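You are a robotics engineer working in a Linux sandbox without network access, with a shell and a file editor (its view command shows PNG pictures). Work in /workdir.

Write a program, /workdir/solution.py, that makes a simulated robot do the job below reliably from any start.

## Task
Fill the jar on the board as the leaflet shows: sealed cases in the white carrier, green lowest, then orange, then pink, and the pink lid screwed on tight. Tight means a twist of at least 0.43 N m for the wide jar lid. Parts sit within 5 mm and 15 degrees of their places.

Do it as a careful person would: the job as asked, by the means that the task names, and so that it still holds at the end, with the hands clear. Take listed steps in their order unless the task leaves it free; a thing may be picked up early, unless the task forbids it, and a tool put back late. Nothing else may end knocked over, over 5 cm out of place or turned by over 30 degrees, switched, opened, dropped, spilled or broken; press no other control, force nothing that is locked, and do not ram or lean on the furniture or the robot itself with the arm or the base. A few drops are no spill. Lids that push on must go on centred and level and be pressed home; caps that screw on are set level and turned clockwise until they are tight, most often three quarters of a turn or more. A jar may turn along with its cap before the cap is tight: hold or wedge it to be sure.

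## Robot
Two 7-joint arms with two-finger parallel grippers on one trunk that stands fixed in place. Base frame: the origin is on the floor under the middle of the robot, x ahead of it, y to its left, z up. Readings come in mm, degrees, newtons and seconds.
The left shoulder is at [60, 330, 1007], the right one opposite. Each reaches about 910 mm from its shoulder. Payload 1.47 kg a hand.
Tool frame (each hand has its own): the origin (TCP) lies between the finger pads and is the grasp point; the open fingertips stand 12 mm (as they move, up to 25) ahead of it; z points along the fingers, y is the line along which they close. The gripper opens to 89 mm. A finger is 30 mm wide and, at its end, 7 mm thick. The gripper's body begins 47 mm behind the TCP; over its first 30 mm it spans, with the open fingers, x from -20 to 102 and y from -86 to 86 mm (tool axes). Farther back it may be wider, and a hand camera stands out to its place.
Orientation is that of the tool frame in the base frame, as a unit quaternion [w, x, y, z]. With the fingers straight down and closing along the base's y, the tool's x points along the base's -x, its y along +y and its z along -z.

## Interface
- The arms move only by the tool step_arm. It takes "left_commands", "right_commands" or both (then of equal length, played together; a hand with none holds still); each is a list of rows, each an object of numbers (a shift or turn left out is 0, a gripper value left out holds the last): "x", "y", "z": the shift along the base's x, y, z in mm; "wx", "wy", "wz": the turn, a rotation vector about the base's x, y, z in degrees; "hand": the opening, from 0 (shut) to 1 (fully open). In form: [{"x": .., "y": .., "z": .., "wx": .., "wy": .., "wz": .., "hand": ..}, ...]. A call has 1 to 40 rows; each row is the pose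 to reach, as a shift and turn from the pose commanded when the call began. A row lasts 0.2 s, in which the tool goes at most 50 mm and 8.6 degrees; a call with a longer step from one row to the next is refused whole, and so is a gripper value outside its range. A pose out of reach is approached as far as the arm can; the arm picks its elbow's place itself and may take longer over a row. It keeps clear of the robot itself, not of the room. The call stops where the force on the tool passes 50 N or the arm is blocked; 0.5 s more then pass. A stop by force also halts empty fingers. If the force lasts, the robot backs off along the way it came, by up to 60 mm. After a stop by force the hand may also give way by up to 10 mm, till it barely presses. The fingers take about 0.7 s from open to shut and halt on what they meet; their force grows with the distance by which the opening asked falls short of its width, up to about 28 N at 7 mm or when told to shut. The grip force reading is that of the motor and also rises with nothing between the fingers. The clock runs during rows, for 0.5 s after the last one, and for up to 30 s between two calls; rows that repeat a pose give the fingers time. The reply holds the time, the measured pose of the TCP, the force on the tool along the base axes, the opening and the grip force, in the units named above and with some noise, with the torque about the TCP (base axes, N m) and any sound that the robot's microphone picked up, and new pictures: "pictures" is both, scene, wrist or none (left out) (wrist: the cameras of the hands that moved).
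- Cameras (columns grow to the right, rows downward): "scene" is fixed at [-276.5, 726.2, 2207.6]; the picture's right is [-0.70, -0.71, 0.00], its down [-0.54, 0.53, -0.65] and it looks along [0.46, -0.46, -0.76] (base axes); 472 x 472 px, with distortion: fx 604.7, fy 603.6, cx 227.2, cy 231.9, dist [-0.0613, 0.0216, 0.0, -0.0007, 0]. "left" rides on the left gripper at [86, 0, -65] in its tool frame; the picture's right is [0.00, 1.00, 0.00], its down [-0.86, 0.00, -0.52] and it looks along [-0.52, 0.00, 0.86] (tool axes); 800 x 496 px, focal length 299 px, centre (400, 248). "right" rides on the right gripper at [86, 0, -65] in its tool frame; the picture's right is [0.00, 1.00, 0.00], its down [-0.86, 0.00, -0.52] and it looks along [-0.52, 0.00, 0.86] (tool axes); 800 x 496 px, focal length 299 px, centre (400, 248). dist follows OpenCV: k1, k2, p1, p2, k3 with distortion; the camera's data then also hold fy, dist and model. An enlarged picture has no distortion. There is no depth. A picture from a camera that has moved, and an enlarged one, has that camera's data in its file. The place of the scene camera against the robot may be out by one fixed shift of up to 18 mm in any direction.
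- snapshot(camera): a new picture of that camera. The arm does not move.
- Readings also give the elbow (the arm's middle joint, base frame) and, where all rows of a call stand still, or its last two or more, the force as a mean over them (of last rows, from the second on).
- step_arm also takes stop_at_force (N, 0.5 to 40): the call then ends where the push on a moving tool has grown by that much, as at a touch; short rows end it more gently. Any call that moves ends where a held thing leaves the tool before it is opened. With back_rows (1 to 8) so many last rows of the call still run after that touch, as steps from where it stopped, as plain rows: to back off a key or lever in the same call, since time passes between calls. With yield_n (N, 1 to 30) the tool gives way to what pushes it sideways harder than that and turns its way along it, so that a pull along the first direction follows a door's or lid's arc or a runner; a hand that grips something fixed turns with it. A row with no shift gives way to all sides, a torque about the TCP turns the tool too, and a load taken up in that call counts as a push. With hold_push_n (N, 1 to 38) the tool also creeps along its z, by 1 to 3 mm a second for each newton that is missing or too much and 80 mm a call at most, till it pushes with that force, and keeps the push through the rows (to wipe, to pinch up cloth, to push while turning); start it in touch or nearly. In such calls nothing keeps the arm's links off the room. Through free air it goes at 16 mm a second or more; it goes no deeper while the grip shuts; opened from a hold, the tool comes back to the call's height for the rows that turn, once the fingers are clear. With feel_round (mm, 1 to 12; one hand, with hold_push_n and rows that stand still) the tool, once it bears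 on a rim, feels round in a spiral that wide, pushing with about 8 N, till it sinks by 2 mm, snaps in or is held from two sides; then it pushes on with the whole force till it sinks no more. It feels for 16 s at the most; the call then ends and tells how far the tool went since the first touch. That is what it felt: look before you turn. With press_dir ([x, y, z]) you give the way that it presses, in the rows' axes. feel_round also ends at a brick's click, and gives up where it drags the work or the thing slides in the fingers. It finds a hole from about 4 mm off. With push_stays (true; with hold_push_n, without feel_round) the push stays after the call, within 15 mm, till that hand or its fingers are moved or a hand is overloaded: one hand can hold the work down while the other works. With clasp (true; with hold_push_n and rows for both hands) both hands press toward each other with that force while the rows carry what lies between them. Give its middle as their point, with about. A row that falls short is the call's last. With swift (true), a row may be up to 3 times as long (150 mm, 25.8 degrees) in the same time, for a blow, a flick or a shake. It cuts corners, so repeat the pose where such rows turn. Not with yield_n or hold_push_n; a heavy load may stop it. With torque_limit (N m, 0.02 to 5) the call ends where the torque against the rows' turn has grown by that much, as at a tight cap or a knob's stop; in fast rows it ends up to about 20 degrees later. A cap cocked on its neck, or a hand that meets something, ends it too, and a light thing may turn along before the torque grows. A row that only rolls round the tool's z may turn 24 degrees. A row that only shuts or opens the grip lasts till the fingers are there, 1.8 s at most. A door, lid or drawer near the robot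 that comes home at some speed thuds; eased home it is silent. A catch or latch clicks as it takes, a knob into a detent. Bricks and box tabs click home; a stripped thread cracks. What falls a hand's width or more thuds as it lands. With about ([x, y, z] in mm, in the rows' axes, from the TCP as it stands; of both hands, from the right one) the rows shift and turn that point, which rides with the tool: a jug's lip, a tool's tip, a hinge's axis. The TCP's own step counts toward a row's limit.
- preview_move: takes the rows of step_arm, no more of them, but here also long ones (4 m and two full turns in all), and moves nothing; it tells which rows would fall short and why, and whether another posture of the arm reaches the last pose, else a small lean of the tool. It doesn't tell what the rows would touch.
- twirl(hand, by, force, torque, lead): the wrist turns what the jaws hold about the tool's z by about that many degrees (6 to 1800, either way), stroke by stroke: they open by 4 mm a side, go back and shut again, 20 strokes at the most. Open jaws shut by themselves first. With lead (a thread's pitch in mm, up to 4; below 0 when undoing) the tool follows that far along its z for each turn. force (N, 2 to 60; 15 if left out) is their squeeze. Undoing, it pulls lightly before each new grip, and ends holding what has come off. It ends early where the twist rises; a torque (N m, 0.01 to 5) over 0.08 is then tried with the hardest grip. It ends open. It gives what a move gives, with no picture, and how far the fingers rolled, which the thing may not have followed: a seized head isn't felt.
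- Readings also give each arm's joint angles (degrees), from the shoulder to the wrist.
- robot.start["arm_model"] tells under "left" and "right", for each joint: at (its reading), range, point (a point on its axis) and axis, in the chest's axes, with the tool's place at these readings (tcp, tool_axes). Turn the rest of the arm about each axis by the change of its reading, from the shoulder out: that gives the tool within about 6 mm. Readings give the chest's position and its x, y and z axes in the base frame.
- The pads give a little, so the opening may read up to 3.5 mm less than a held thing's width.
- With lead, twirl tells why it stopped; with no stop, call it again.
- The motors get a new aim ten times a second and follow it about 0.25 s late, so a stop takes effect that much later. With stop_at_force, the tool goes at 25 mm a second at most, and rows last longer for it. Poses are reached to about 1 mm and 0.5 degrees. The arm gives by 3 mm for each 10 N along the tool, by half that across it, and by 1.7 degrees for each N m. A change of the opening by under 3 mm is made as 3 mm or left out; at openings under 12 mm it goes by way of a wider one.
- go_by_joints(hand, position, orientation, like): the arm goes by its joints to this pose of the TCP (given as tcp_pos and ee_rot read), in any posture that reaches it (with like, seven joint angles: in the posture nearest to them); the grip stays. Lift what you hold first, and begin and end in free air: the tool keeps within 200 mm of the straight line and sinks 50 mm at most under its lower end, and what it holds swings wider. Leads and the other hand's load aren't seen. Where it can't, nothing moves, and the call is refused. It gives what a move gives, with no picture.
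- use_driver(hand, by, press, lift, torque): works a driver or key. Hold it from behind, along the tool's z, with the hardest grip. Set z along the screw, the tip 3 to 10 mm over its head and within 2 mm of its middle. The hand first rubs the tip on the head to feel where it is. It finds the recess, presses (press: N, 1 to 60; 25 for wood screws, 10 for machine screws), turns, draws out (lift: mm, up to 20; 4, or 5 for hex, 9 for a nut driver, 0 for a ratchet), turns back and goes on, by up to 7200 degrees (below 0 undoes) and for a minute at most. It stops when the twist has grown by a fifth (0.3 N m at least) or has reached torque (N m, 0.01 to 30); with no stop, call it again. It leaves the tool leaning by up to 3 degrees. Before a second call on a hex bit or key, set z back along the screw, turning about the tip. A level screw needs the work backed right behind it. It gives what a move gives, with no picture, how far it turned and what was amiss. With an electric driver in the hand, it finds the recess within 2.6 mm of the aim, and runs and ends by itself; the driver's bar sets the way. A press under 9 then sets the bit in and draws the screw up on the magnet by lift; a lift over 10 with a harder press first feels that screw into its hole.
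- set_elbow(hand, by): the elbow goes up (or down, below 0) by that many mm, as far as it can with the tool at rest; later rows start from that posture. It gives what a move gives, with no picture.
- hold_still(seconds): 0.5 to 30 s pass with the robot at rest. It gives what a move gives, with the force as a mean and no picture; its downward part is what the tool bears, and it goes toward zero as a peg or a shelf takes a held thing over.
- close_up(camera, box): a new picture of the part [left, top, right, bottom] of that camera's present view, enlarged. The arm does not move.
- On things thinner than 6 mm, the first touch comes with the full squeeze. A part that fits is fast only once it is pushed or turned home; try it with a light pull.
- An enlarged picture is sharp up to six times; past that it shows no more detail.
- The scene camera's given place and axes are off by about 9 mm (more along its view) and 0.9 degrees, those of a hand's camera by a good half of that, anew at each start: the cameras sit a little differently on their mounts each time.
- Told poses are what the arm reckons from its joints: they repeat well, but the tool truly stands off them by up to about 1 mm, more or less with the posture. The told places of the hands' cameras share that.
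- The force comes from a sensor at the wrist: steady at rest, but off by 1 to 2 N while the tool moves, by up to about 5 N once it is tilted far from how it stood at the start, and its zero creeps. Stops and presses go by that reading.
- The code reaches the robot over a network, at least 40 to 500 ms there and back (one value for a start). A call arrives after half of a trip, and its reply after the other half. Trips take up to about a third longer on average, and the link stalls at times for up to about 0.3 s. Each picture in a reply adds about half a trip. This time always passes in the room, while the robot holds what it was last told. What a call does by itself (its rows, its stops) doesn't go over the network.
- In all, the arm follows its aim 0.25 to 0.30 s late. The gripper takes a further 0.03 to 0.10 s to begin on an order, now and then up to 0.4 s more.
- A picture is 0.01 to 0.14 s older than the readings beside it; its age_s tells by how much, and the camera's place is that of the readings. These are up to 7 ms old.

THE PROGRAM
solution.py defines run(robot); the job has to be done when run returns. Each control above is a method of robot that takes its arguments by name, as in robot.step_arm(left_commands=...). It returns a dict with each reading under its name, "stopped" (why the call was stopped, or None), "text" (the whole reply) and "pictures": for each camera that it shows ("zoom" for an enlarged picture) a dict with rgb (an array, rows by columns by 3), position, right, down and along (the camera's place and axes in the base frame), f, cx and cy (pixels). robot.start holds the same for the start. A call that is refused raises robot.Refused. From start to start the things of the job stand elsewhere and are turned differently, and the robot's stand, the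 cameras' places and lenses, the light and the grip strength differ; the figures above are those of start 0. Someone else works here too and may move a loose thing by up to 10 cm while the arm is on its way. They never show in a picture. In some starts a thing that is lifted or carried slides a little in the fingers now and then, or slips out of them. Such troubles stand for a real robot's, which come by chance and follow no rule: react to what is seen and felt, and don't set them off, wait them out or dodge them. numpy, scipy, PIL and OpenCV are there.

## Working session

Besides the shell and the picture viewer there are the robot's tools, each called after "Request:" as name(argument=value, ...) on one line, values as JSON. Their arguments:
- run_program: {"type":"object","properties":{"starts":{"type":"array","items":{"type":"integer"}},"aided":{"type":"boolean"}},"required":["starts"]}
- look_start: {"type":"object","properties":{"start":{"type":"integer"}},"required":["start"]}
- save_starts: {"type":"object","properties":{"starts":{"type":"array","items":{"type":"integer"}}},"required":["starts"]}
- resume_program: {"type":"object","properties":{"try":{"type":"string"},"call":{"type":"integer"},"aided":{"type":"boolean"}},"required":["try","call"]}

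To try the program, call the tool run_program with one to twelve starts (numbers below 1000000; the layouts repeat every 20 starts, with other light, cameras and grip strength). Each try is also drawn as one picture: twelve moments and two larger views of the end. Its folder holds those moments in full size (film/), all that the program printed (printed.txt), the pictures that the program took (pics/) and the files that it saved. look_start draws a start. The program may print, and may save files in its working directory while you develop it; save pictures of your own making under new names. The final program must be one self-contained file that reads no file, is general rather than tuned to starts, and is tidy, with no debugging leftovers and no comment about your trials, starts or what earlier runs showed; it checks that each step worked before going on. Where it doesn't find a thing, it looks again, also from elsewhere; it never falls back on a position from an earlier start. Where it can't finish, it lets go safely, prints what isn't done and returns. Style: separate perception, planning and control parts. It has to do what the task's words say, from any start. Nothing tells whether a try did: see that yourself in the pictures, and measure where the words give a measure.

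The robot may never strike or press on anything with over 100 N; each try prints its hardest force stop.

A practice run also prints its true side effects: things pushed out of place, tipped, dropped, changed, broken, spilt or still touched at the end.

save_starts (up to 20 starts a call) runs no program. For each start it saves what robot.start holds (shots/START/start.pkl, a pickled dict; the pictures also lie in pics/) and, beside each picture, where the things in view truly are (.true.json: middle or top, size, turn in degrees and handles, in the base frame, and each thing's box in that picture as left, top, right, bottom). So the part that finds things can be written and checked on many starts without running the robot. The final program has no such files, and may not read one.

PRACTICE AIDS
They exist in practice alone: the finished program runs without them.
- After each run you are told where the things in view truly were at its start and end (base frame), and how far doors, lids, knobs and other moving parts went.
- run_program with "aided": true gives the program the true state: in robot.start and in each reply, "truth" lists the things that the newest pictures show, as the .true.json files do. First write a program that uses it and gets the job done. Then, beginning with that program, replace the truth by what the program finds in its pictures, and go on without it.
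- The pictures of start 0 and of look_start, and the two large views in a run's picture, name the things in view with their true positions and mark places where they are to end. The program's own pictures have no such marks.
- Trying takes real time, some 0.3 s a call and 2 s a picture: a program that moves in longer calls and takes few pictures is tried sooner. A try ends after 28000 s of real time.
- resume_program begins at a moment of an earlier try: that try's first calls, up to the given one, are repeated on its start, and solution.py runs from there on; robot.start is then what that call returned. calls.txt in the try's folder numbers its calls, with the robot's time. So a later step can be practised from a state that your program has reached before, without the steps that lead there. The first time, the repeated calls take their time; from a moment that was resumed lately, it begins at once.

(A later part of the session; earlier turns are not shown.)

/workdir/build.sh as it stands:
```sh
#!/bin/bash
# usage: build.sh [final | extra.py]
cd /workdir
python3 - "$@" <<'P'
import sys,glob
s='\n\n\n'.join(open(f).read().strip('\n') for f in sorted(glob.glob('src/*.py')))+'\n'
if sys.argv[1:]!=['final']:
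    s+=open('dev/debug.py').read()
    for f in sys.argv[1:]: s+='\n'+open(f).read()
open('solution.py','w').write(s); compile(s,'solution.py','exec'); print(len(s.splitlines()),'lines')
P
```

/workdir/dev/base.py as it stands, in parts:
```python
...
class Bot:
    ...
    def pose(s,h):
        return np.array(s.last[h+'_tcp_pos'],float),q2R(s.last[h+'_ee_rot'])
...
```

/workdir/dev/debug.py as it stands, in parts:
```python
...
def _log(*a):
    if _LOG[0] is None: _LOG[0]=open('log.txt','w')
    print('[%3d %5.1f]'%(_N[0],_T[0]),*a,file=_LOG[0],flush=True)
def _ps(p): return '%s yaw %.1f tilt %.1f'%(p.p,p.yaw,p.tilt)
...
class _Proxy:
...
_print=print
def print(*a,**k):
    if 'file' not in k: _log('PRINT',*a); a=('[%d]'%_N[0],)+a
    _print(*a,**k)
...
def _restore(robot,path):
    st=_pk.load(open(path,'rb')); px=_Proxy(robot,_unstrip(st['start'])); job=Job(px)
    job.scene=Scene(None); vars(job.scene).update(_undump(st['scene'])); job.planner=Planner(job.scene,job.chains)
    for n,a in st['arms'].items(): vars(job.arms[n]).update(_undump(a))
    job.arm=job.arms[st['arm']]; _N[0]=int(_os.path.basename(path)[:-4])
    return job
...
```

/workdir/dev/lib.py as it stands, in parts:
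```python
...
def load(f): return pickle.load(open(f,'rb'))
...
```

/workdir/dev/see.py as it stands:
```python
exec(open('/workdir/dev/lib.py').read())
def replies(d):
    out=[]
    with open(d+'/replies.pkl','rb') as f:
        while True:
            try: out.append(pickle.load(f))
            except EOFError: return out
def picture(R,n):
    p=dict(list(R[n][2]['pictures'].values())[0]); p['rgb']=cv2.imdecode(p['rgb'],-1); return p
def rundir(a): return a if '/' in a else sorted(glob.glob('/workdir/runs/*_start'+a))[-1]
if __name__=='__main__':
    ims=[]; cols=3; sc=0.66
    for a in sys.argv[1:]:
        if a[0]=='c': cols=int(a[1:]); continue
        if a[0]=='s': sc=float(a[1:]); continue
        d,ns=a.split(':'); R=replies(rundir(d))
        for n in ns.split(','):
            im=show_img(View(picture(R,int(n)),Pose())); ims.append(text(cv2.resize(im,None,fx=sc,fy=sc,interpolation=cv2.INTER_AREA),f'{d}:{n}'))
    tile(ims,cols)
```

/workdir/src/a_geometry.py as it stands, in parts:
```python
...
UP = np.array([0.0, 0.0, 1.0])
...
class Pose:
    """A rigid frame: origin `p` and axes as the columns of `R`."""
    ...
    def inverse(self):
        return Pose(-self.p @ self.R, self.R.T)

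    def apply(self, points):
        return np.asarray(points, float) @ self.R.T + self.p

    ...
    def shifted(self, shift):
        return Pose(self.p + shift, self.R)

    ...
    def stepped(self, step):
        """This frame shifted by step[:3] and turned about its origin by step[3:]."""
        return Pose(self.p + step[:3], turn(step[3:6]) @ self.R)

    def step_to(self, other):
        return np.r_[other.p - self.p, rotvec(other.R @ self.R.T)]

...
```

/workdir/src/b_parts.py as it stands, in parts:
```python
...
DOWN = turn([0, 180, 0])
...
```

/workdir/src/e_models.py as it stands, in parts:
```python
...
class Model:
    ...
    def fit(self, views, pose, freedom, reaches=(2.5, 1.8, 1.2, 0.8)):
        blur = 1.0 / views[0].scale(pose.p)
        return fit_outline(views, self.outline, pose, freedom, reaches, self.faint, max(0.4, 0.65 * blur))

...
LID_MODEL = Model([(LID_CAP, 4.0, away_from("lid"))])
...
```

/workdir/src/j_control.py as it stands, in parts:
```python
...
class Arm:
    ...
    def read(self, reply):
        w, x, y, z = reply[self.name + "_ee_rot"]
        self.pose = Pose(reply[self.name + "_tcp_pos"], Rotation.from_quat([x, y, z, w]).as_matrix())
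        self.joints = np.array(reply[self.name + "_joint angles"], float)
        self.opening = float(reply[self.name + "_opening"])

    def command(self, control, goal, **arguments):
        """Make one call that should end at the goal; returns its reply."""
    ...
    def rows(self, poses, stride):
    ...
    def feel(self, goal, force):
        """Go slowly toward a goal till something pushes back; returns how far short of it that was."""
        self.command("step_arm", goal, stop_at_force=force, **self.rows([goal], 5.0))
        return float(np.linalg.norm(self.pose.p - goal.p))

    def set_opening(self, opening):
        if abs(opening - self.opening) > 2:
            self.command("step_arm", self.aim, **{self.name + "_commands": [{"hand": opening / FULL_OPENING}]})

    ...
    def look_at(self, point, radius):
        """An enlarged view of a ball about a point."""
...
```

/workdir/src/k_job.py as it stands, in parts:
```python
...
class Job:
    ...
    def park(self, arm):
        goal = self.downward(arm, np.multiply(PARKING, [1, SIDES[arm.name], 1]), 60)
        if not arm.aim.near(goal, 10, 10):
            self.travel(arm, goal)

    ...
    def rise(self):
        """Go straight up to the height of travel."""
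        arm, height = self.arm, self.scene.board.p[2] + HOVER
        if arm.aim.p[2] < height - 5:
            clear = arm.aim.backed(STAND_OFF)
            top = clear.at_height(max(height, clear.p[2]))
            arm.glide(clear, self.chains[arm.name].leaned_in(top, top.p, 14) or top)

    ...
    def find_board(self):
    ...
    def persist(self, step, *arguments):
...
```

View /tmp/a.png

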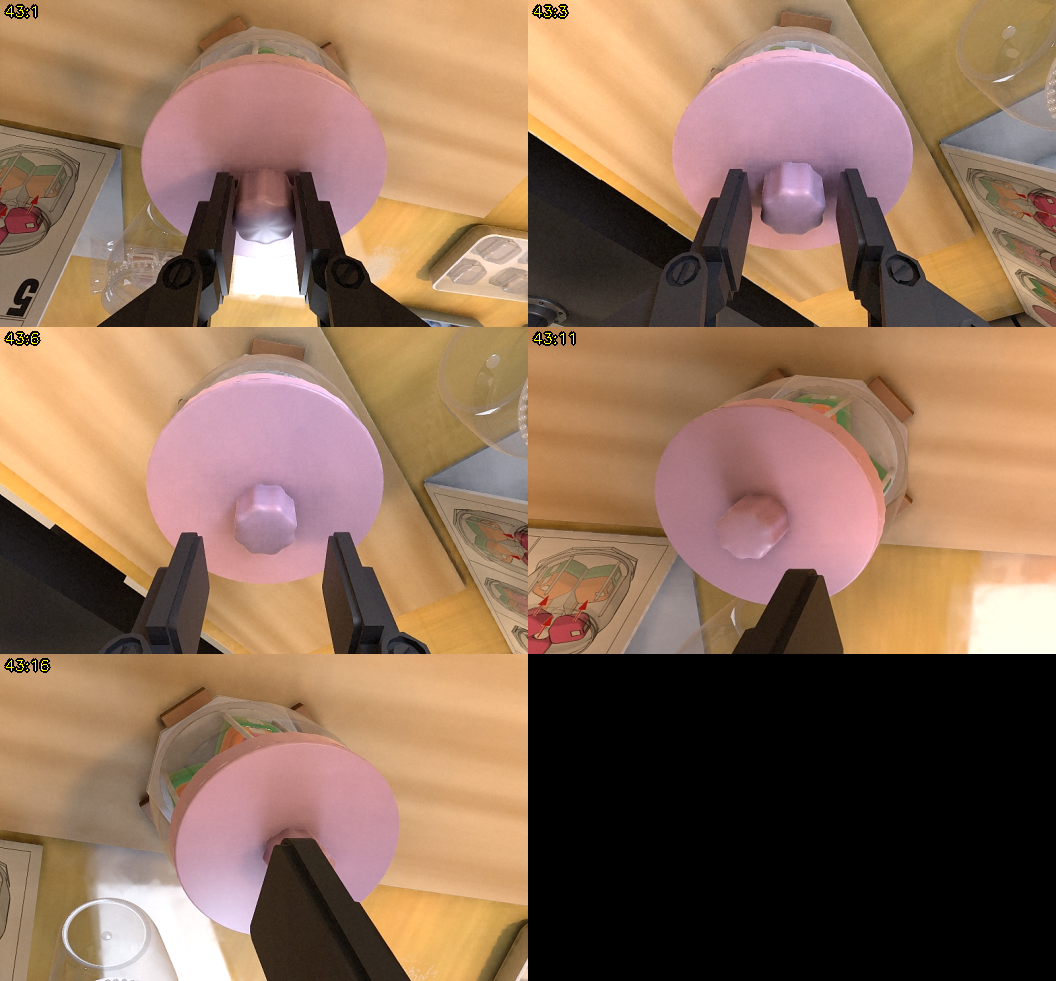

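```bash
cd /workdir; ls start0 start0/pics pics | head -40; python3 - <<'E'
import json
t=json.load(open('shots/3/pics/000_scene.true.json'))
for k in t:
    if k!='things': print(k,t[k])
for x in t['things']:
    if 'jar' in x['name']: print(x)
E
cat runs/013_start43/printed.txt | tail -3
```

```text
pics:

start0:
pics

start0/pics:
000_left.json
000_left.png
000_right.json
000_right.png
000_scene.json
000_scene.png
time_s 0.0
{'name': 'wide jar lid', 'centre': [455.0, -231.0, 780.0], 'size': [120.0, 120.0, 42.0], 'yaw': 97.0, 'tilt': 9, 'foot_top_z': [749.0, 812.0], 'box': [261, 247, 308, 294]}
{'name': 'wide jar', 'centre': [487.0, 60.0, 810.0], 'size': [126.0, 126.0, 98.0], 'yaw': -90.0, 'tilt': 0, 'foot_top_z': [761.0, 859.0], 'box': [166, 176, 209, 232]}
{'name': 'jar board', 'centre': [427.0, 60.0, 759.0], 'size': [560.0, 270.0, 18.0], 'yaw': -90.0, 'tilt': 0, 'foot_top_z': [750.0, 768.0], 'box': [63, 150, 286, 318]}
{'name': 'jar lid', 'centre': [655.0, 2.0, 859.0], 'size': [79.0, 79.0, 44.0], 'yaw': -160.0, 'tilt': 0, 'foot_top_z': [837.0, 881.0]}
strokes: 4
stopped: the twist at the wrist rose to the torque asked for the twist at the wrist rose to the torque asked for ['stopped', 'text', 'time_s', 'left_tcp_pos', 'left_ee_rot', 'left_ft_force', 'left_mean force', 'left_ft_torque', 'left_opening', 'left_grip_force', 'left_joint angles', 'left_elbow', 'right_tcp_pos', 'right_ee_rot', 'right_ft_force', 'right_mean force', 'right_ft_torque', 'right_opening', 'right_grip_force', 'right_joint angles', 'right_elbow', 'chest position', 'chest axes', 'fingers rolled', 'strokes', 'pictures']
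calls 206 robot s 375.6 real s 115
```

```bash
cd /workdir; cat > exp/tw2.py <<'E'
def RESUME(robot):
    t=robot.start['time_s']
    ck='/workdir/runs/011_start43/ck/189.pkl' if t>300 else '/workdir/runs/011_start48/ck/192.pkl'
    job=_restore(robot,ck); arm=job.arm; sc=job.scene
    lid=arm.held; arm.held=None
    def see():
        f=LID_MODEL.fit([arm.look_at(sc.board.apply(90*UP),80)],sc.board*Pose(87*UP),(3,3,5,4,4,0),(5,3,2,1.2,0.8))
        _print('lid',f.support,_ps(sc.board.inverse()*f.pose))
    see()
    r=arm.command('twirl',None,hand=arm.name,by=720,force=20,torque=0.3,lead=3.5)
    _print(r['text'][r['text'].index('fingers rolled'):], arm.pose.p)
    see()
    arm.command('step_arm',arm.aim,**{arm.name+'_commands':[{'hand':0}]})
    for k in range(25):
        g=arm.aim.stepped(np.array([0,0,0,0,0,-2.0]))
        r=arm.command('step_arm',g,**arm.rows([g],5))
        T=r[arm.name+'_ft_torque']
        _print(k,'%.1f'%arm.pose.step_to(Pose(R=DOWN))[5],arm.joints[6],T,r[arm.name+'_ft_force'],arm.opening)
        if abs(T[2])>0.62: break
    arm.set_opening(46); see(); job.rise(); see()
    job.park(job.arm)
E
./build.sh exp/tw2.py
```

```text
1684 lines
```

Request:
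resume_program(try="011_start48", call=192)

```text
start 48: the program ran to its end; ended at 329 s after 34 calls; force stops 0; side effects: none; picture: runs/014_start48/film.png
truly, at the start (base frame, mm): case carrier middle [266.0, -9.0, 805.0], turned -5.0 degrees; sealed case middle [229.0, 154.0, 765.0], turned 177.0 degrees; sealed case middle [355.0, 163.0, 770.0], turned 99.0 degrees; sealed case middle [268.0, -136.0, 770.0], turned 77.0 degrees; sealed case middle [330.0, 259.0, 770.0], turned 129.0 degrees; sealed case middle [430.0, 173.0, 770.0], turned -156.0 degrees; sealed case middle [302.0, -230.0, 770.0], turned -93.0 degrees; sealed case middle [457.0, 266.0, 770.0], turned -38.0 degrees; sealed case middle [247.0, -254.0, 770.0], turned 120.0 degrees; sealed case middle [523.0, 201.0, 766.0], turned -42.0 degrees; wide jar lid middle [420.0, -203.0, 782.0], turned -18.0 degrees; wide jar middle [437.0, 10.0, 810.0], turned -90.0 degrees; jar board middle [377.0, 10.0, 759.0], turned -90.0 degrees; jar lid middle [605.0, -48.0, 859.0], turned -160.0 degrees; case lid middle [553.0, 342.0, 769.0], turned to -0.0 degrees (shut 0.0, open 170.0); spare case middle [553.0, 342.0, 759.0], turned -96.0 degrees
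truly, at the end (base frame, mm): case carrier middle [437.0, 12.0, 810.0], turned -60.0 degrees; sealed case middle [451.0, 35.0, 779.0], turned 151.0 degrees; sealed case middle [450.0, -11.0, 796.0], turned 31.0 degrees; sealed case middle [451.0, 35.0, 796.0], turned 148.0 degrees; sealed case middle [451.0, 37.0, 814.0], turned 150.0 degrees; sealed case middle [450.0, -11.0, 814.0], turned 30.0 degrees; wide jar lid middle [436.0, 10.0, 868.0], turned 80.0 degrees
truly, parts that move: case lid turns from 0 (shut) to 170 (open) degrees: -0 at the start, -0 to -0 on the way, -0 at the end; case lid turns from 0 (shut) to 170 (open) degrees: -0 at the start, -0 to -0 on the way, -0 at the end; case lid turns from 0 (shut) to 170 (open) degrees: -0 at the start, -0 to -0 on the way, -0 at the end; case lid turns from 0 (shut) to 170 (open) degrees: -0 at the start, -0 to -0 on the way, -0 at the end
lid 0.5917334729709622 [ 0.9  0.1 89.9] yaw 0.0 tilt 0.5
fingers rolled: 257.0
strokes: 3
stopped: the twist at the wrist rose to the torque asked for [436.2  11.6 897.2]
lid 0.5465043685276691 [-0.4 -1.7 86.7] yaw -0.0 tilt 0.1
0 -73.2 -64.4 [-0.01, 0.06, 0.04] [0.3, -0.5, 0.4] 27.2
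1 -71.2 -66.2 [-0.03, -0.03, 0.09] [1.3, -0.1, 0.1] 27.2
2 -69.9 -67.6 [-0.03, 0.01, 0.5] [0.7, -0.3, 0.4] 27.2
3 -68.1 -69.4 [-0.01, -0.08, 0.53] [2.3, -0.3, 0.2] 27.6
4 -65.8 -71.7 [-0.01, -0.04, 0.53] [2.7, -0.5, 0.2] 27.6
5 -63.9 -73.6 [0.02, 0.0, 0.48] [2.6, 0.4, 0.1] 27.6
6 -62.0 -75.5 [-0.02, -0.1, 0.49] [2.2, -0.9, 0.1] 27.6
7 -59.3 -78.2 [-0.02, -0.03, 0.42] [0.3, -0.6, 0.5] 27.6
8 -57.6 -80.2 [-0.05, -0.02, 0.38] [0.1, -0.3, 0.3] 27.6
9 -55.5 -82.3 [-0.03, 0.01, 0.43] [0.5, 0.3, 0.4] 27.6
10 -53.9 -83.9 [-0.06, -0.01, 0.46] [2.6, -0.1, 0.2] 27.2
11 -52.0 -85.8 [-0.04, -0.04, 0.51] [2.6, -0.3, 0.2] 27.2
12 -49.7 -87.8 [0.04, -0.04, 0.52] [2.4, -0.5, 1.6] 27.6
13 -48.0 -89.5 [-0.05, -0.08, 0.51] [2.5, -0.6, 2.0] 27.6
14 -45.8 -91.5 [0.0, -0.05, 0.49] [2.2, -0.5, 2.3] 27.6
15 -43.6 -93.7 [0.01, -0.01, 0.46] [0.9, -0.2, 2.5] 27.6
16 -41.6 -95.6 [0.02, 0.02, 0.43] [0.9, -0.3, 2.8] 27.6
17 -39.7 -97.8 [-0.05, -0.01, 0.35] [0.9, -2.2, 2.6] 27.6
18 -37.8 -99.8 [-0.03, -0.01, 0.4] [1.6, -1.0, 1.0] 27.6
19 -35.7 -101.9 [-0.04, -0.08, 0.46] [2.3, -1.0, 0.0] 27.2
20 -34.0 -103.5 [-0.04, 0.0, 0.49] [2.4, -0.9, 1.9] 27.2
21 -31.8 -105.6 [-0.01, -0.08, 0.46] [2.8, -1.1, 2.1] 27.6
22 -30.1 -107.3 [-0.03, -0.01, 0.53] [2.4, -0.9, 2.3] 27.6
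23 -27.7 -109.7 [-0.02, 0.03, 0.48] [0.8, -0.3, 3.0] 27.6
24 -25.8 -111.5 [0.0, 0.0, 0.46] [0.6, -0.5, 3.0] 27.6
lid 0.5223356535879132 [-1.5 -0.5 87.1] yaw 0.0 tilt 0.5
lid 0.5345013176716373 [-1.6 -0.4 87.3] yaw 0.0 tilt 0.6
calls 226 robot s 328.7 real s 126
```

```bash
cd /workdir; cat > /tmp/g.py <<'E'
exec(open('/workdir/dev/see.py').read().split("if __name__")[0])
for d in sorted(glob.glob('runs/01*')):
    try: R=replies(d)
    except Exception as e: continue
    out={'left':[], 'right':[]}
    for n,kw,r in R:
        if isinstance(r,dict):
            for h in out:
                if h+'_grip_force' in r and r[h+'_grip_force']>5: out[h].append(r[h+'_grip_force'])
    print(d,{h:(np.round(np.percentile(v,[10,50,90]),1) if v else None) for h,v in out.items()})
E
python3 /tmp/g.py
```

```text
runs/010_start43 {'left': None, 'right': None}
runs/010_start45 {'left': None, 'right': None}
runs/010_start48 {'left': None, 'right': None}
runs/010_start51 {'left': None, 'right': None}
runs/011_start43 {'left': array([27.3, 27.9, 28.3]), 'right': array([25.9, 27.8, 28.1])}
runs/011_start45 {'left': array([27.1, 27.8, 28.2]), 'right': array([23.2, 23.3, 23.5])}
runs/011_start48 {'left': array([26. , 27.8, 28.3]), 'right': array([27.5, 27.9, 28.2])}
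runs/011_start51 {'left': array([27.3, 27.9, 28.1]), 'right': array([26.4, 27.6, 28.3])}
runs/012_start43 {'left': array([27.4, 27.8, 28.3]), 'right': array([27.6, 27.7, 27.9])}
runs/012_start44 {'left': array([27.1, 27.5, 28.1]), 'right': array([26.8, 26.9, 27. ])}
runs/012_start47 {'left': array([27.3, 27.8, 28.2]), 'right': None}
runs/012_start48 {'left': None, 'right': array([27.2, 27.4, 27.9])}
runs/013_start43 {'left': None, 'right': None}
runs/014_start48 {'left': array([27.6, 28. , 28.4]), 'right': None}
```

```bash
cd /workdir; cat > exp/tw3.py <<'E'
def RESUME(robot):
    job=Job(_Proxy(robot,robot.start)); job.find_board(); job.persist(job.survey); sc=job.scene
    job.persist(job.close_jar); arm=job.arm
    lid=arm.held; arm.held=None; N=arm.name
    def see():
        f=LID_MODEL.fit([arm.look_at(sc.board.apply(90*UP),80)],sc.board*Pose(87*UP),(3,3,5,4,4,0),(5,3,2,1.2,0.8))
        _log('LID %.2f'%f.support,_ps(sc.board.inverse()*f.pose))
    see(); z0=arm.pose.p[2]
    r=arm.command('twirl',None,hand=arm.name,by=400,force=20,torque=0.55,lead=3.5)
    _print('rolled',r['fingers rolled'],r['strokes'],(r['stopped'] or '')[-20:],'dz %.1f'%(arm.pose.p[2]-z0),'j7 %.0f'%arm.joints[6])
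    see()
    def series(n,**kw):
        out=[]
        for k in range(n):
            g=arm.aim.stepped(np.array([0,0,0,0,0,-3.0]))
            r=arm.command('step_arm',g if not kw else None,**arm.rows([g],5),**kw)
            out.append(r[N+'_ft_torque'][2])
            if abs(out[-1])>0.7: break
        _print(out,r[N+'_ft_force'])
    arm.command('step_arm',arm.aim,**{N+'_commands':[{'hand':0}]})
    series(7)
    arm.set_opening(33)
    arm.feel(arm.aim.shifted(-10*UP),6)
    arm.feel(arm.aim.shifted(-3*UP),9)
    arm.command('step_arm',arm.aim,**{N+'_commands':[{'hand':0}]})
    series(6)
    arm.set_opening(46); job.rise(); see()
E
./build.sh exp/tw3.py
```

```text
1690 lines
```

Request:
run_program(starts=[100,101,102,103,104,105,106,107])

```text
start 100: the program ran to its end; ended at 111 s after 49 calls; force stops 0; side effects: none; picture: runs/015_start100/film.png
truly, at the start (base frame, mm): case carrier middle [484.0, -2.0, 805.0], turned -87.0 degrees; sealed case middle [603.0, 265.0, 770.0], turned -7.0 degrees; sealed case middle [663.0, 281.0, 770.0], turned 120.0 degrees; sealed case middle [518.0, -104.0, 770.0], turned 33.0 degrees; sealed case middle [705.0, 121.0, 770.0], turned -103.0 degrees; sealed case middle [637.0, 127.0, 770.0], turned -7.0 degrees; sealed case middle [449.0, -244.0, 770.0], turned 116.0 degrees; sealed case middle [575.0, 147.0, 770.0], turned -35.0 degrees; sealed case middle [443.0, -156.0, 770.0], turned -166.0 degrees; sealed case middle [460.0, 271.0, 770.0], turned 12.0 degrees; wide jar lid middle [627.0, -230.0, 782.0], turned 69.0 degrees; jar board middle [577.0, 10.0, 759.0], turned -90.0 degrees; wide jar middle [637.0, 10.0, 810.0], turned -90.0 degrees; jar lid middle [805.0, -48.0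, 859.0], turned -160.0 degrees
truly, at the end (base frame, mm): case carrier middle [484.0, -2.0, 805.0], turned -87.0 degrees; sealed case middle [603.0, 265.0, 770.0], turned -7.0 degrees; sealed case middle [663.0, 281.0, 770.0], turned 120.0 degrees; sealed case middle [518.0, -104.0, 770.0], turned 33.0 degrees; sealed case middle [705.0, 121.0, 770.0], turned -103.0 degrees; sealed case middle [637.0, 127.0, 770.0], turned -7.0 degrees; sealed case middle [449.0, -244.0, 770.0], turned 116.0 degrees; sealed case middle [575.0, 147.0, 770.0], turned -35.0 degrees; sealed case middle [443.0, -156.0, 770.0], turned -166.0 degrees; sealed case middle [460.0, 271.0, 770.0], turned 12.0 degrees; wide jar lid middle [637.0, 10.0, 867.0], turned -161.0 degrees; wide jar middle [637.0, 10.0, 810.0], turned -92.0 degrees; jar board middle [577.0, 10.0, 759.0], turned -90.0 degrees; jar lid middle [805.0, -48.0, 859.0], turned -160.0 degrees; knobbed jar middle [805.0, -48.0, 800.0], turned -160.0 degrees; case lid middle [894.0, -13.0, 784.0], turned to -0.0 degrees (shut 0.0, open 170.0)
truly, parts that move: case lid turns from 0 (shut) to 170 (open) degrees: -0 at the start, -0 to -0 on the way, -0 at the end
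rolled 270.0 4 p, at about 0.52 N m dz -2.0 j7 79
[0.44, 0.43, 0.38, 0.36, 0.43, 0.48, 0.41] [-0.5, 2.6, -0.1]
[0.39, 0.39, 0.36, 0.44, 0.48, 0.48] [-1.9, -4.2, 5.7]
calls 49 robot s 110.0 real s 227

start 101: the program ran to its end; ended at 102 s after 48 calls; force stops 0; side effects: none; picture: runs/015_start101/film.png
truly, at the start (base frame, mm): case carrier middle [455.0, -40.0, 805.0], turned -60.0 degrees; sealed case middle [536.0, 83.0, 770.0], turned -18.0 degrees; sealed case middle [678.0, 139.0, 764.0], turned 89.0 degrees; sealed case middle [484.0, -239.0, 770.0], turned -163.0 degrees; sealed case middle [603.0, 219.0, 770.0], turned -123.0 degrees; sealed case middle [445.0, 198.0, 770.0], turned -145.0 degrees; sealed case middle [384.0, -243.0, 767.0], turned -71.0 degrees; sealed case middle [509.0, 191.0, 770.0], turned 110.0 degrees; sealed case middle [472.0, -169.0, 770.0], turned -30.0 degrees; sealed case middle [650.0, 57.0, 770.0], turned 81.0 degrees; wide jar lid middle [585.0, -225.0, 782.0], turned -90.0 degrees; wide jar middle [587.0, -40.0, 810.0], turned -90.0 degrees; jar board middle [527.0, -40.0, 759.0], turned -90.0 degrees; jar lid middle [755.0, -98.0, 859.0], turned -160.0 degrees; jar leaflet middle [770.0, -375.0, 883.0], turned -90.0 degrees; knobbed jar middle [755.0, -98.0, 800.0], turned -160.0 degrees
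truly, at the end (base frame, mm): case carrier middle [455.0, -40.0, 805.0], turned -60.0 degrees; sealed case middle [536.0, 83.0, 770.0], turned -18.0 degrees; sealed case middle [678.0, 139.0, 764.0], turned 89.0 degrees; sealed case middle [484.0, -239.0, 770.0], turned -163.0 degrees; sealed case middle [603.0, 219.0, 770.0], turned -123.0 degrees; sealed case middle [445.0, 198.0, 770.0], turned -145.0 degrees; sealed case middle [383.0, -243.0, 767.0], turned -71.0 degrees; sealed case middle [509.0, 191.0, 770.0], turned 110.0 degrees; sealed case middle [472.0, -169.0, 770.0], turned -30.0 degrees; sealed case middle [650.0, 57.0, 770.0], turned 81.0 degrees; wide jar lid middle [587.0, -40.0, 867.0], turned 38.0 degrees; wide jar middle [587.0, -40.0, 810.0], turned -92.0 degrees; jar board middle [527.0, -40.0, 759.0], turned -90.0 degrees; jar lid middle [755.0, -98.0, 859.0], turned -160.0 degrees; knobbed jar middle [755.0, -98.0, 800.0], turned -160.0 degrees; case lid middle [844.0, -63.0, 784.0], turned to -0.0 degrees (shut 0.0, open 170.0)
truly, parts that move: case lid turns from 0 (shut) to 170 (open) degrees: -0 at the start, -0 to -0 on the way, -0 at the end
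rolled 269.0 4 p, at about 0.53 N m dz -1.3 j7 79
[0.44, 0.41, 0.35, 0.39, 0.42, 0.46, 0.44] [0.2, 0.2, 0.3]
[0.37, 0.35, 0.38, 0.46, 0.52, 0.48] [-4.2, -5.8, 12.3]
^^^^^^^
  File "solution.py", line 1690, in RESUME
    arm.set_opening(46); job.rise(); see()
                         ~~~~~~~~^^
  File "solution.py", line 1296, in rise
    arm.glide(clear, self.chains[arm.name].leaned_in(top, top.p, 14) or top)
    ~~~~~~~~~^^^^^^^^^^^^^^^^^^^^^^^^^^^^^^^^^^^^^^^^^^^^^^^^^^^^^^^^^^^^^^^
  File "solution.py", line 1187, in glide
    self.arrive(poses[-1])
    ~~~~~~~~~~~^^^^^^^^^^^
  File "solution.py", line 1166, in arrive
    raise Trouble(f"the {self.name} arm was stopped short of its goal")
<run_path>.Trouble: the right arm was stopped short of its goal

calls 48 robot s 101.9 real s 210

start 102: the program ran to its end; ended at 79 s after 49 calls; force stops 0; side effects: none; picture: runs/015_start102/film.png
truly, at the start (base frame, mm): case carrier middle [305.0, -40.0, 805.0], turned -60.0 degrees; sealed case middle [483.0, 63.0, 770.0], turned -178.0 degrees; sealed case middle [413.0, 238.0, 770.0], turned 17.0 degrees; sealed case middle [302.0, -174.0, 770.0], turned -80.0 degrees; sealed case middle [305.0, 120.0, 770.0], turned 88.0 degrees; sealed case middle [404.0, -151.0, 770.0], turned -37.0 degrees; sealed case middle [250.0, -270.0, 770.0], turned 56.0 degrees; sealed case middle [521.0, 141.0, 767.0], turned -69.0 degrees; sealed case middle [390.0, 74.0, 770.0], turned -93.0 degrees; sealed case middle [244.0, 232.0, 770.0], turned -175.0 degrees; wide jar lid middle [407.0, -303.0, 782.0], turned -87.0 degrees; wide jar middle [437.0, -40.0, 810.0], turned -90.0 degrees; case lid middle [553.0, 292.0, 769.0], turned to -0.0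 degrees (shut 0.0, open 170.0); spare case middle [553.0, 292.0, 759.0], turned -96.0 degrees; case lid middle [605.0, 285.0, 769.0], turned to -0.0 degrees (shut 0.0, open 170.0); jar board middle [377.0, -40.0, 759.0], turned -90.0 degrees
truly, at the end (base frame, mm): case carrier middle [305.0, -40.0, 805.0], turned -60.0 degrees; sealed case middle [483.0, 63.0, 770.0], turned -178.0 degrees; sealed case middle [413.0, 238.0, 770.0], turned 17.0 degrees; sealed case middle [302.0, -174.0, 770.0], turned -80.0 degrees; sealed case middle [305.0, 120.0, 770.0], turned 88.0 degrees; sealed case middle [404.0, -151.0, 770.0], turned -37.0 degrees; sealed case middle [250.0, -270.0, 770.0], turned 55.0 degrees; sealed case middle [521.0, 141.0, 766.0], turned -69.0 degrees; sealed case middle [390.0, 74.0, 770.0], turned -93.0 degrees; sealed case middle [244.0, 232.0, 770.0], turned -176.0 degrees; wide jar lid middle [437.0, -40.0, 867.0], turned 9.0 degrees; wide jar middle [437.0, -40.0, 810.0], turned -92.0 degrees; jar board middle [377.0, -40.0, 759.0], turned -90.0 degrees; jar lid middle [605.0, -98.0, 859.0], turned -160.0 degrees; knobbed jar middle [605.0, -98.0, 800.0], turned -160.0 degrees; case lid middle [694.0, -63.0, 784.0], turned to -0.0 degrees (shut 0.0, open 170.0)
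truly, parts that move: case lid turns from 0 (shut) to 170 (open) degrees: -0 at the start, -0 to -0 on the way, -0 at the end; case lid turns from 0 (shut) to 170 (open) degrees: -0 at the start, -0 to -0 on the way, -0 at the end; case lid turns from 0 (shut) to 170 (open) degrees: -0 at the start, -0 to -0 on the way, -0 at the end
rolled 239.0 3 the torque asked for dz -3.3 j7 131
[0.5, 0.46, 0.41, 0.44, 0.53, 0.61, 0.52] [0.3, -0.6, 0.1]
[0.43, 0.42, 0.44, 0.51, 0.64, 0.49] [-0.7, -1.2, 6.3]
calls 49 robot s 78.3 real s 183

start 103: the program ran to its end; ended at 91 s after 49 calls; force stops 0; side effects: none; picture: runs/015_start103/film.png
truly, at the start (base frame, mm): case carrier middle [312.0, 87.0, 805.0], turned 89.0 degrees; sealed case middle [501.0, 232.0, 770.0], turned 52.0 degrees; sealed case middle [425.0, 241.0, 770.0], turned -141.0 degrees; sealed case middle [276.0, -55.0, 765.0], turned -79.0 degrees; sealed case middle [413.0, 172.0, 770.0], turned 108.0 degrees; sealed case middle [384.0, -14.0, 770.0], turned -46.0 degrees; sealed case middle [421.0, -88.0, 770.0], turned -178.0 degrees; sealed case middle [478.0, 353.0, 765.0], turned 109.0 degrees; sealed case middle [487.0, -94.0, 770.0], turned 163.0 degrees; sealed case middle [284.0, 194.0, 767.0], turned 125.0 degrees; wide jar lid middle [455.0, -231.0, 780.0], turned 97.0 degrees; jar lid middle [655.0, 2.0, 859.0], turned -160.0 degrees; wide jar middle [487.0, 60.0, 810.0], turned -90.0 degrees; jar leaflet middle [670.0, -275.0, 883.0], turned -90.0 degrees; jar board middle [427.0, 60.0, 759.0], turned -90.0 degrees; knobbed jar middle [655.0, 2.0, 800.0], turned -160.0 degrees
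truly, at the end (base frame, mm): case carrier middle [312.0, 87.0, 805.0], turned 89.0 degrees; sealed case middle [501.0, 232.0, 770.0], turned 52.0 degrees; sealed case middle [425.0, 241.0, 770.0], turned -141.0 degrees; sealed case middle [276.0, -55.0, 765.0], turned -79.0 degrees; sealed case middle [413.0, 172.0, 770.0], turned 108.0 degrees; sealed case middle [384.0, -14.0, 770.0], turned -46.0 degrees; sealed case middle [421.0, -88.0, 770.0], turned -178.0 degrees; sealed case middle [478.0, 353.0, 765.0], turned 109.0 degrees; sealed case middle [487.0, -94.0, 770.0], turned 163.0 degrees; sealed case middle [284.0, 194.0, 767.0], turned 125.0 degrees; wide jar lid middle [487.0, 60.0, 867.0], turned 165.0 degrees; wide jar middle [487.0, 60.0, 810.0], turned -92.0 degrees; jar board middle [427.0, 60.0, 759.0], turned -90.0 degrees; jar lid middle [655.0, 2.0, 859.0], turned -160.0 degrees; knobbed jar middle [655.0, 2.0, 800.0], turned -160.0 degrees; case lid middle [744.0, 37.0, 784.0], turned to -0.0 degrees (shut 0.0, open 170.0)
truly, parts that move: case lid turns from 0 (shut) to 170 (open) degrees: -0 at the start, -0 to -0 on the way, -0 at the end
rolled 269.0 3 p, at about 0.53 N m dz -3.0 j7 125
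[0.51, 0.57, 0.47, 0.44, 0.39, 0.44, 0.49] [-0.2, -0.1, 0.3]
[0.49, 0.53, 0.43, 0.38, 0.39, 0.42] [-0.8, -0.2, 5.8]
calls 49 robot s 91.0 real s 197

start 104: the program ran to its end; ended at 90 s after 48 calls; force stops 0; side effects: none; picture: runs/015_start104/film.png
truly, at the start (base frame, mm): case carrier middle [355.0, 10.0, 805.0], turned -60.0 degrees; sealed case middle [509.0, 283.0, 770.0], turned -47.0 degrees; sealed case middle [334.0, 245.0, 770.0], turned -110.0 degrees; sealed case middle [283.0, -188.0, 766.0], turned -34.0 degrees; sealed case middle [444.0, 238.0, 770.0], turned -63.0 degrees; sealed case middle [448.0, 155.0, 770.0], turned -158.0 degrees; sealed case middle [305.0, -265.0, 770.0], turned 141.0 degrees; sealed case middle [506.0, 182.0, 770.0], turned -96.0 degrees; sealed case middle [377.0, -243.0, 770.0], turned -113.0 degrees; sealed case middle [309.0, 188.0, 770.0], turned 94.0 degrees; wide jar lid middle [485.0, -175.0, 782.0], turned -90.0 degrees; wide jar middle [487.0, 10.0, 810.0], turned -90.0 degrees; jar board middle [427.0, 10.0, 759.0], turned -90.0 degrees; jar lid middle [655.0, -48.0, 859.0], turned -160.0 degrees; jar leaflet middle [670.0, -325.0, 883.0], turned -90.0 degrees; case lid middle [603.0, 342.0, 769.0], turned to -0.0 degrees (shut 0.0, open 170.0)
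truly, at the end (base frame, mm): case carrier middle [355.0, 10.0, 805.0], turned -60.0 degrees; sealed case middle [509.0, 283.0, 770.0], turned -47.0 degrees; sealed case middle [334.0, 245.0, 770.0], turned -110.0 degrees; sealed case middle [282.0, -188.0, 766.0], turned -34.0 degrees; sealed case middle [444.0, 238.0, 770.0], turned -63.0 degrees; sealed case middle [448.0, 155.0, 770.0], turned -158.0 degrees; sealed case middle [305.0, -265.0, 770.0], turned 141.0 degrees; sealed case middle [506.0, 182.0, 770.0], turned -96.0 degrees; sealed case middle [377.0, -243.0, 770.0], turned -113.0 degrees; sealed case middle [309.0, 188.0, 770.0], turned 94.0 degrees; wide jar lid middle [487.0, 10.0, 867.0], turned 4.0 degrees; wide jar middle [487.0, 10.0, 810.0], turned -93.0 degrees; jar board middle [427.0, 10.0, 759.0], turned -90.0 degrees; jar lid middle [655.0, -48.0, 859.0], turned -160.0 degrees; knobbed jar middle [655.0, -48.0, 800.0], turned -160.0 degrees; case lid middle [744.0, -13.0, 784.0], turned to -0.0 degrees (shut 0.0, open 170.0)
truly, parts that move: case lid turns from 0 (shut) to 170 (open) degrees: -0 at the start, -0 to -0 on the way, -0 at the end
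rolled 261.0 3 the torque asked for dz -2.4 j7 78
[0.24, 0.62, 0.53, 0.5, 0.58, 0.61, 0.7] [-1.2, 2.4, -0.1]
[0.58, 0.59, 0.57, 0.64, 0.73] [0.0, 2.0, 5.3]
calls 48 robot s 89.0 real s 192

start 105: the program ran to its end; ended at 80 s after 44 calls; force stops 0; side effects: none; picture: runs/015_start105/film.png
truly, at the start (base frame, mm): case carrier middle [305.0, 60.0, 805.0], turned -60.0 degrees; sealed case middle [496.0, 310.0, 770.0], turned 92.0 degrees; sealed case middle [476.0, 174.0, 770.0], turned -82.0 degrees; sealed case middle [478.0, -43.0, 770.0], turned -89.0 degrees; sealed case middle [284.0, 215.0, 770.0], turned -141.0 degrees; sealed case middle [414.0, 215.0, 770.0], turned -5.0 degrees; sealed case middle [282.0, -201.0, 770.0], turned 58.0 degrees; sealed case middle [378.0, 339.0, 770.0], turned 78.0 degrees; sealed case middle [318.0, -100.0, 770.0], turned 67.0 degrees; sealed case middle [343.0, 192.0, 770.0], turned 1.0 degrees; wide jar lid middle [419.0, -226.0, 781.0], turned -116.0 degrees; wide jar middle [437.0, 60.0, 810.0], turned -90.0 degrees; jar board middle [377.0, 60.0, 759.0], turned -90.0 degrees; jar lid middle [605.0, 2.0, 859.0], turned -160.0 degrees; jar leaflet middle [620.0, -275.0, 883.0], turned -90.0 degrees; knobbed jar middle [605.0, 2.0, 800.0], turned -160.0 degrees
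truly, at the end (base frame, mm): case carrier middle [305.0, 60.0, 805.0], turned -60.0 degrees; sealed case middle [496.0, 310.0, 770.0], turned 92.0 degrees; sealed case middle [476.0, 174.0, 770.0], turned -82.0 degrees; sealed case middle [478.0, -43.0, 770.0], turned -89.0 degrees; sealed case middle [284.0, 215.0, 770.0], turned -141.0 degrees; sealed case middle [414.0, 215.0, 770.0], turned -5.0 degrees; sealed case middle [282.0, -201.0, 770.0], turned 58.0 degrees; sealed case middle [378.0, 339.0, 770.0], turned 78.0 degrees; sealed case middle [318.0, -100.0, 770.0], turned 66.0 degrees; sealed case middle [343.0, 192.0, 770.0], turned 0.0 degrees; wide jar lid middle [437.0, 60.0, 867.0], turned -54.0 degrees; wide jar middle [437.0, 60.0, 810.0], turned -92.0 degrees; jar board middle [377.0, 60.0, 759.0], turned -90.0 degrees; jar lid middle [605.0, 2.0, 859.0], turned -160.0 degrees; knobbed jar middle [605.0, 2.0, 800.0], turned -160.0 degrees; case lid middle [694.0, 37.0, 784.0], turned to -0.0 degrees (shut 0.0, open 170.0)
truly, parts that move: case lid turns from 0 (shut) to 170 (open) degrees: -0 at the start, -0 to -0 on the way, -0 at the end
rolled 265.0 3 the torque asked for dz -2.5 j7 68
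[0.03, 0.65, 0.6, 0.59, 0.54, 0.59, 0.66] [-2.3, -0.5, 0.3]
[0.76] [-2.1, -3.3, 7.6]
calls 44 robot s 79.5 real s 180

start 106: the program ran to its end; ended at 81 s after 47 calls; force stops 0; side effects: none; picture: runs/015_start106/film.png
truly, at the start (base frame, mm): case carrier middle [355.0, 10.0, 805.0], turned -60.0 degrees; sealed case middle [499.0, 302.0, 765.0], turned -90.0 degrees; sealed case middle [523.0, 110.0, 770.0], turned 36.0 degrees; sealed case middle [304.0, -170.0, 770.0], turned 15.0 degrees; sealed case middle [295.0, -115.0, 770.0], turned -175.0 degrees; sealed case middle [315.0, 192.0, 770.0], turned 104.0 degrees; sealed case middle [361.0, -266.0, 770.0], turned -4.0 degrees; sealed case middle [551.0, 261.0, 770.0], turned 1.0 degrees; sealed case middle [352.0, -100.0, 770.0], turned -98.0 degrees; sealed case middle [466.0, 109.0, 770.0], turned 176.0 degrees; wide jar lid middle [476.0, -195.0, 782.0], turned 82.0 degrees; wide jar middle [487.0, 10.0, 810.0], turned -90.0 degrees; jar board middle [427.0, 10.0, 759.0], turned -90.0 degrees; jar leaflet middle [670.0, -325.0, 883.0], turned -90.0 degrees; jar lid middle [655.0, -48.0, 859.0], turned -160.0 degrees; knobbed jar middle [655.0, -48.0, 800.0], turned -160.0 degrees
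truly, at the end (base frame, mm): case carrier middle [355.0, 10.0, 805.0], turned -60.0 degrees; sealed case middle [499.0, 302.0, 765.0], turned -90.0 degrees; sealed case middle [523.0, 110.0, 770.0], turned 36.0 degrees; sealed case middle [304.0, -170.0, 770.0], turned 15.0 degrees; sealed case middle [295.0, -115.0, 770.0], turned -175.0 degrees; sealed case middle [315.0, 192.0, 770.0], turned 104.0 degrees; sealed case middle [361.0, -266.0, 770.0], turned -4.0 degrees; sealed case middle [551.0, 261.0, 770.0], turned 1.0 degrees; sealed case middle [352.0, -100.0, 770.0], turned -98.0 degrees; sealed case middle [466.0, 109.0, 770.0], turned 176.0 degrees; wide jar lid middle [487.0, 10.0, 867.0], turned 177.0 degrees; wide jar middle [487.0, 10.0, 810.0], turned -93.0 degrees; jar board middle [427.0, 10.0, 759.0], turned -90.0 degrees; jar lid middle [655.0, -48.0, 859.0], turned -160.0 degrees; knobbed jar middle [655.0, -48.0, 800.0], turned -160.0 degrees; case lid middle [744.0, -13.0, 784.0], turned to -0.0 degrees (shut 0.0, open 170.0)
truly, parts that move: case lid turns from 0 (shut) to 170 (open) degrees: -0 at the start, -0 to -0 on the way, -0 at the end
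rolled 267.0 3 the torque asked for dz -2.5 j7 71
[0.27, 0.51, 0.55, 0.66, 0.6, 0.57, 0.51] [1.6, -1.9, 0.4]
[0.54, 0.62, 0.69, 0.72] [-0.8, -3.8, 7.3]
calls 47 robot s 80.9 real s 177

start 107: the program ran to its end; ended at 97 s after 49 calls; force stops 0; side effects: none; picture: runs/015_start107/film.png
truly, at the start (base frame, mm): case carrier middle [344.0, 89.0, 805.0], turned 83.0 degrees; sealed case middle [576.0, 218.0, 765.0], turned -165.0 degrees; sealed case middle [295.0, 248.0, 770.0], turned -175.0 degrees; sealed case middle [280.0, -133.0, 765.0], turned 176.0 degrees; sealed case middle [283.0, 187.0, 766.0], turned -118.0 degrees; sealed case middle [423.0, 207.0, 770.0], turned 65.0 degrees; sealed case middle [353.0, -206.0, 770.0], turned 9.0 degrees; sealed case middle [433.0, 337.0, 770.0], turned 27.0 degrees; sealed case middle [352.0, -50.0, 770.0], turned -98.0 degrees; sealed case middle [352.0, 295.0, 770.0], turned -113.0 degrees; wide jar lid middle [446.0, -174.0, 782.0], turned -1.0 degrees; jar leaflet middle [670.0, -275.0, 883.0], turned -90.0 degrees; wide jar middle [487.0, 60.0, 810.0], turned -90.0 degrees; jar board middle [427.0, 60.0, 759.0], turned -90.0 degrees; jar lid middle [655.0, 2.0, 859.0], turned -160.0 degrees; knobbed jar middle [655.0, 2.0, 800.0], turned -160.0 degrees
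truly, at the end (base frame, mm): case carrier middle [344.0, 89.0, 805.0], turned 83.0 degrees; sealed case middle [576.0, 218.0, 765.0], turned -166.0 degrees; sealed case middle [295.0, 248.0, 770.0], turned -175.0 degrees; sealed case middle [279.0, -133.0, 765.0], turned 177.0 degrees; sealed case middle [282.0, 187.0, 766.0], turned -117.0 degrees; sealed case middle [423.0, 207.0, 770.0], turned 65.0 degrees; sealed case middle [353.0, -206.0, 770.0], turned 9.0 degrees; sealed case middle [433.0, 337.0, 770.0], turned 27.0 degrees; sealed case middle [352.0, -50.0, 770.0], turned -98.0 degrees; sealed case middle [352.0, 295.0, 770.0], turned -113.0 degrees; wide jar lid middle [487.0, 60.0, 867.0], turned 100.0 degrees; wide jar middle [487.0, 60.0, 810.0], turned -92.0 degrees; jar board middle [427.0, 60.0, 759.0], turned -90.0 degrees; jar lid middle [655.0, 2.0, 859.0], turned -160.0 degrees; knobbed jar middle [655.0, 2.0, 800.0], turned -160.0 degrees; case lid middle [744.0, 37.0, 784.0], turned to -0.0 degrees (shut 0.0, open 170.0)
truly, parts that move: ceiling light switch turns from -6 (shut) to 6 (open) degrees: -6 at the start, -6 to -6 on the way, -6 at the end; case lid turns from 0 (shut) to 170 (open) degrees: -0 at the start, -0 to -0 on the way, -0 at the end
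rolled 269.0 3 p, at about 0.51 N m dz -2.7 j7 146
[0.38, 0.32, 0.34, 0.43, 0.46, 0.42, 0.38] [0.0, -0.5, 0.2]
[0.21, 0.35, 0.44, 0.45, 0.4, 0.36] [1.8, -0.3, 4.9]
calls 49 robot s 96.5 real s 205
```

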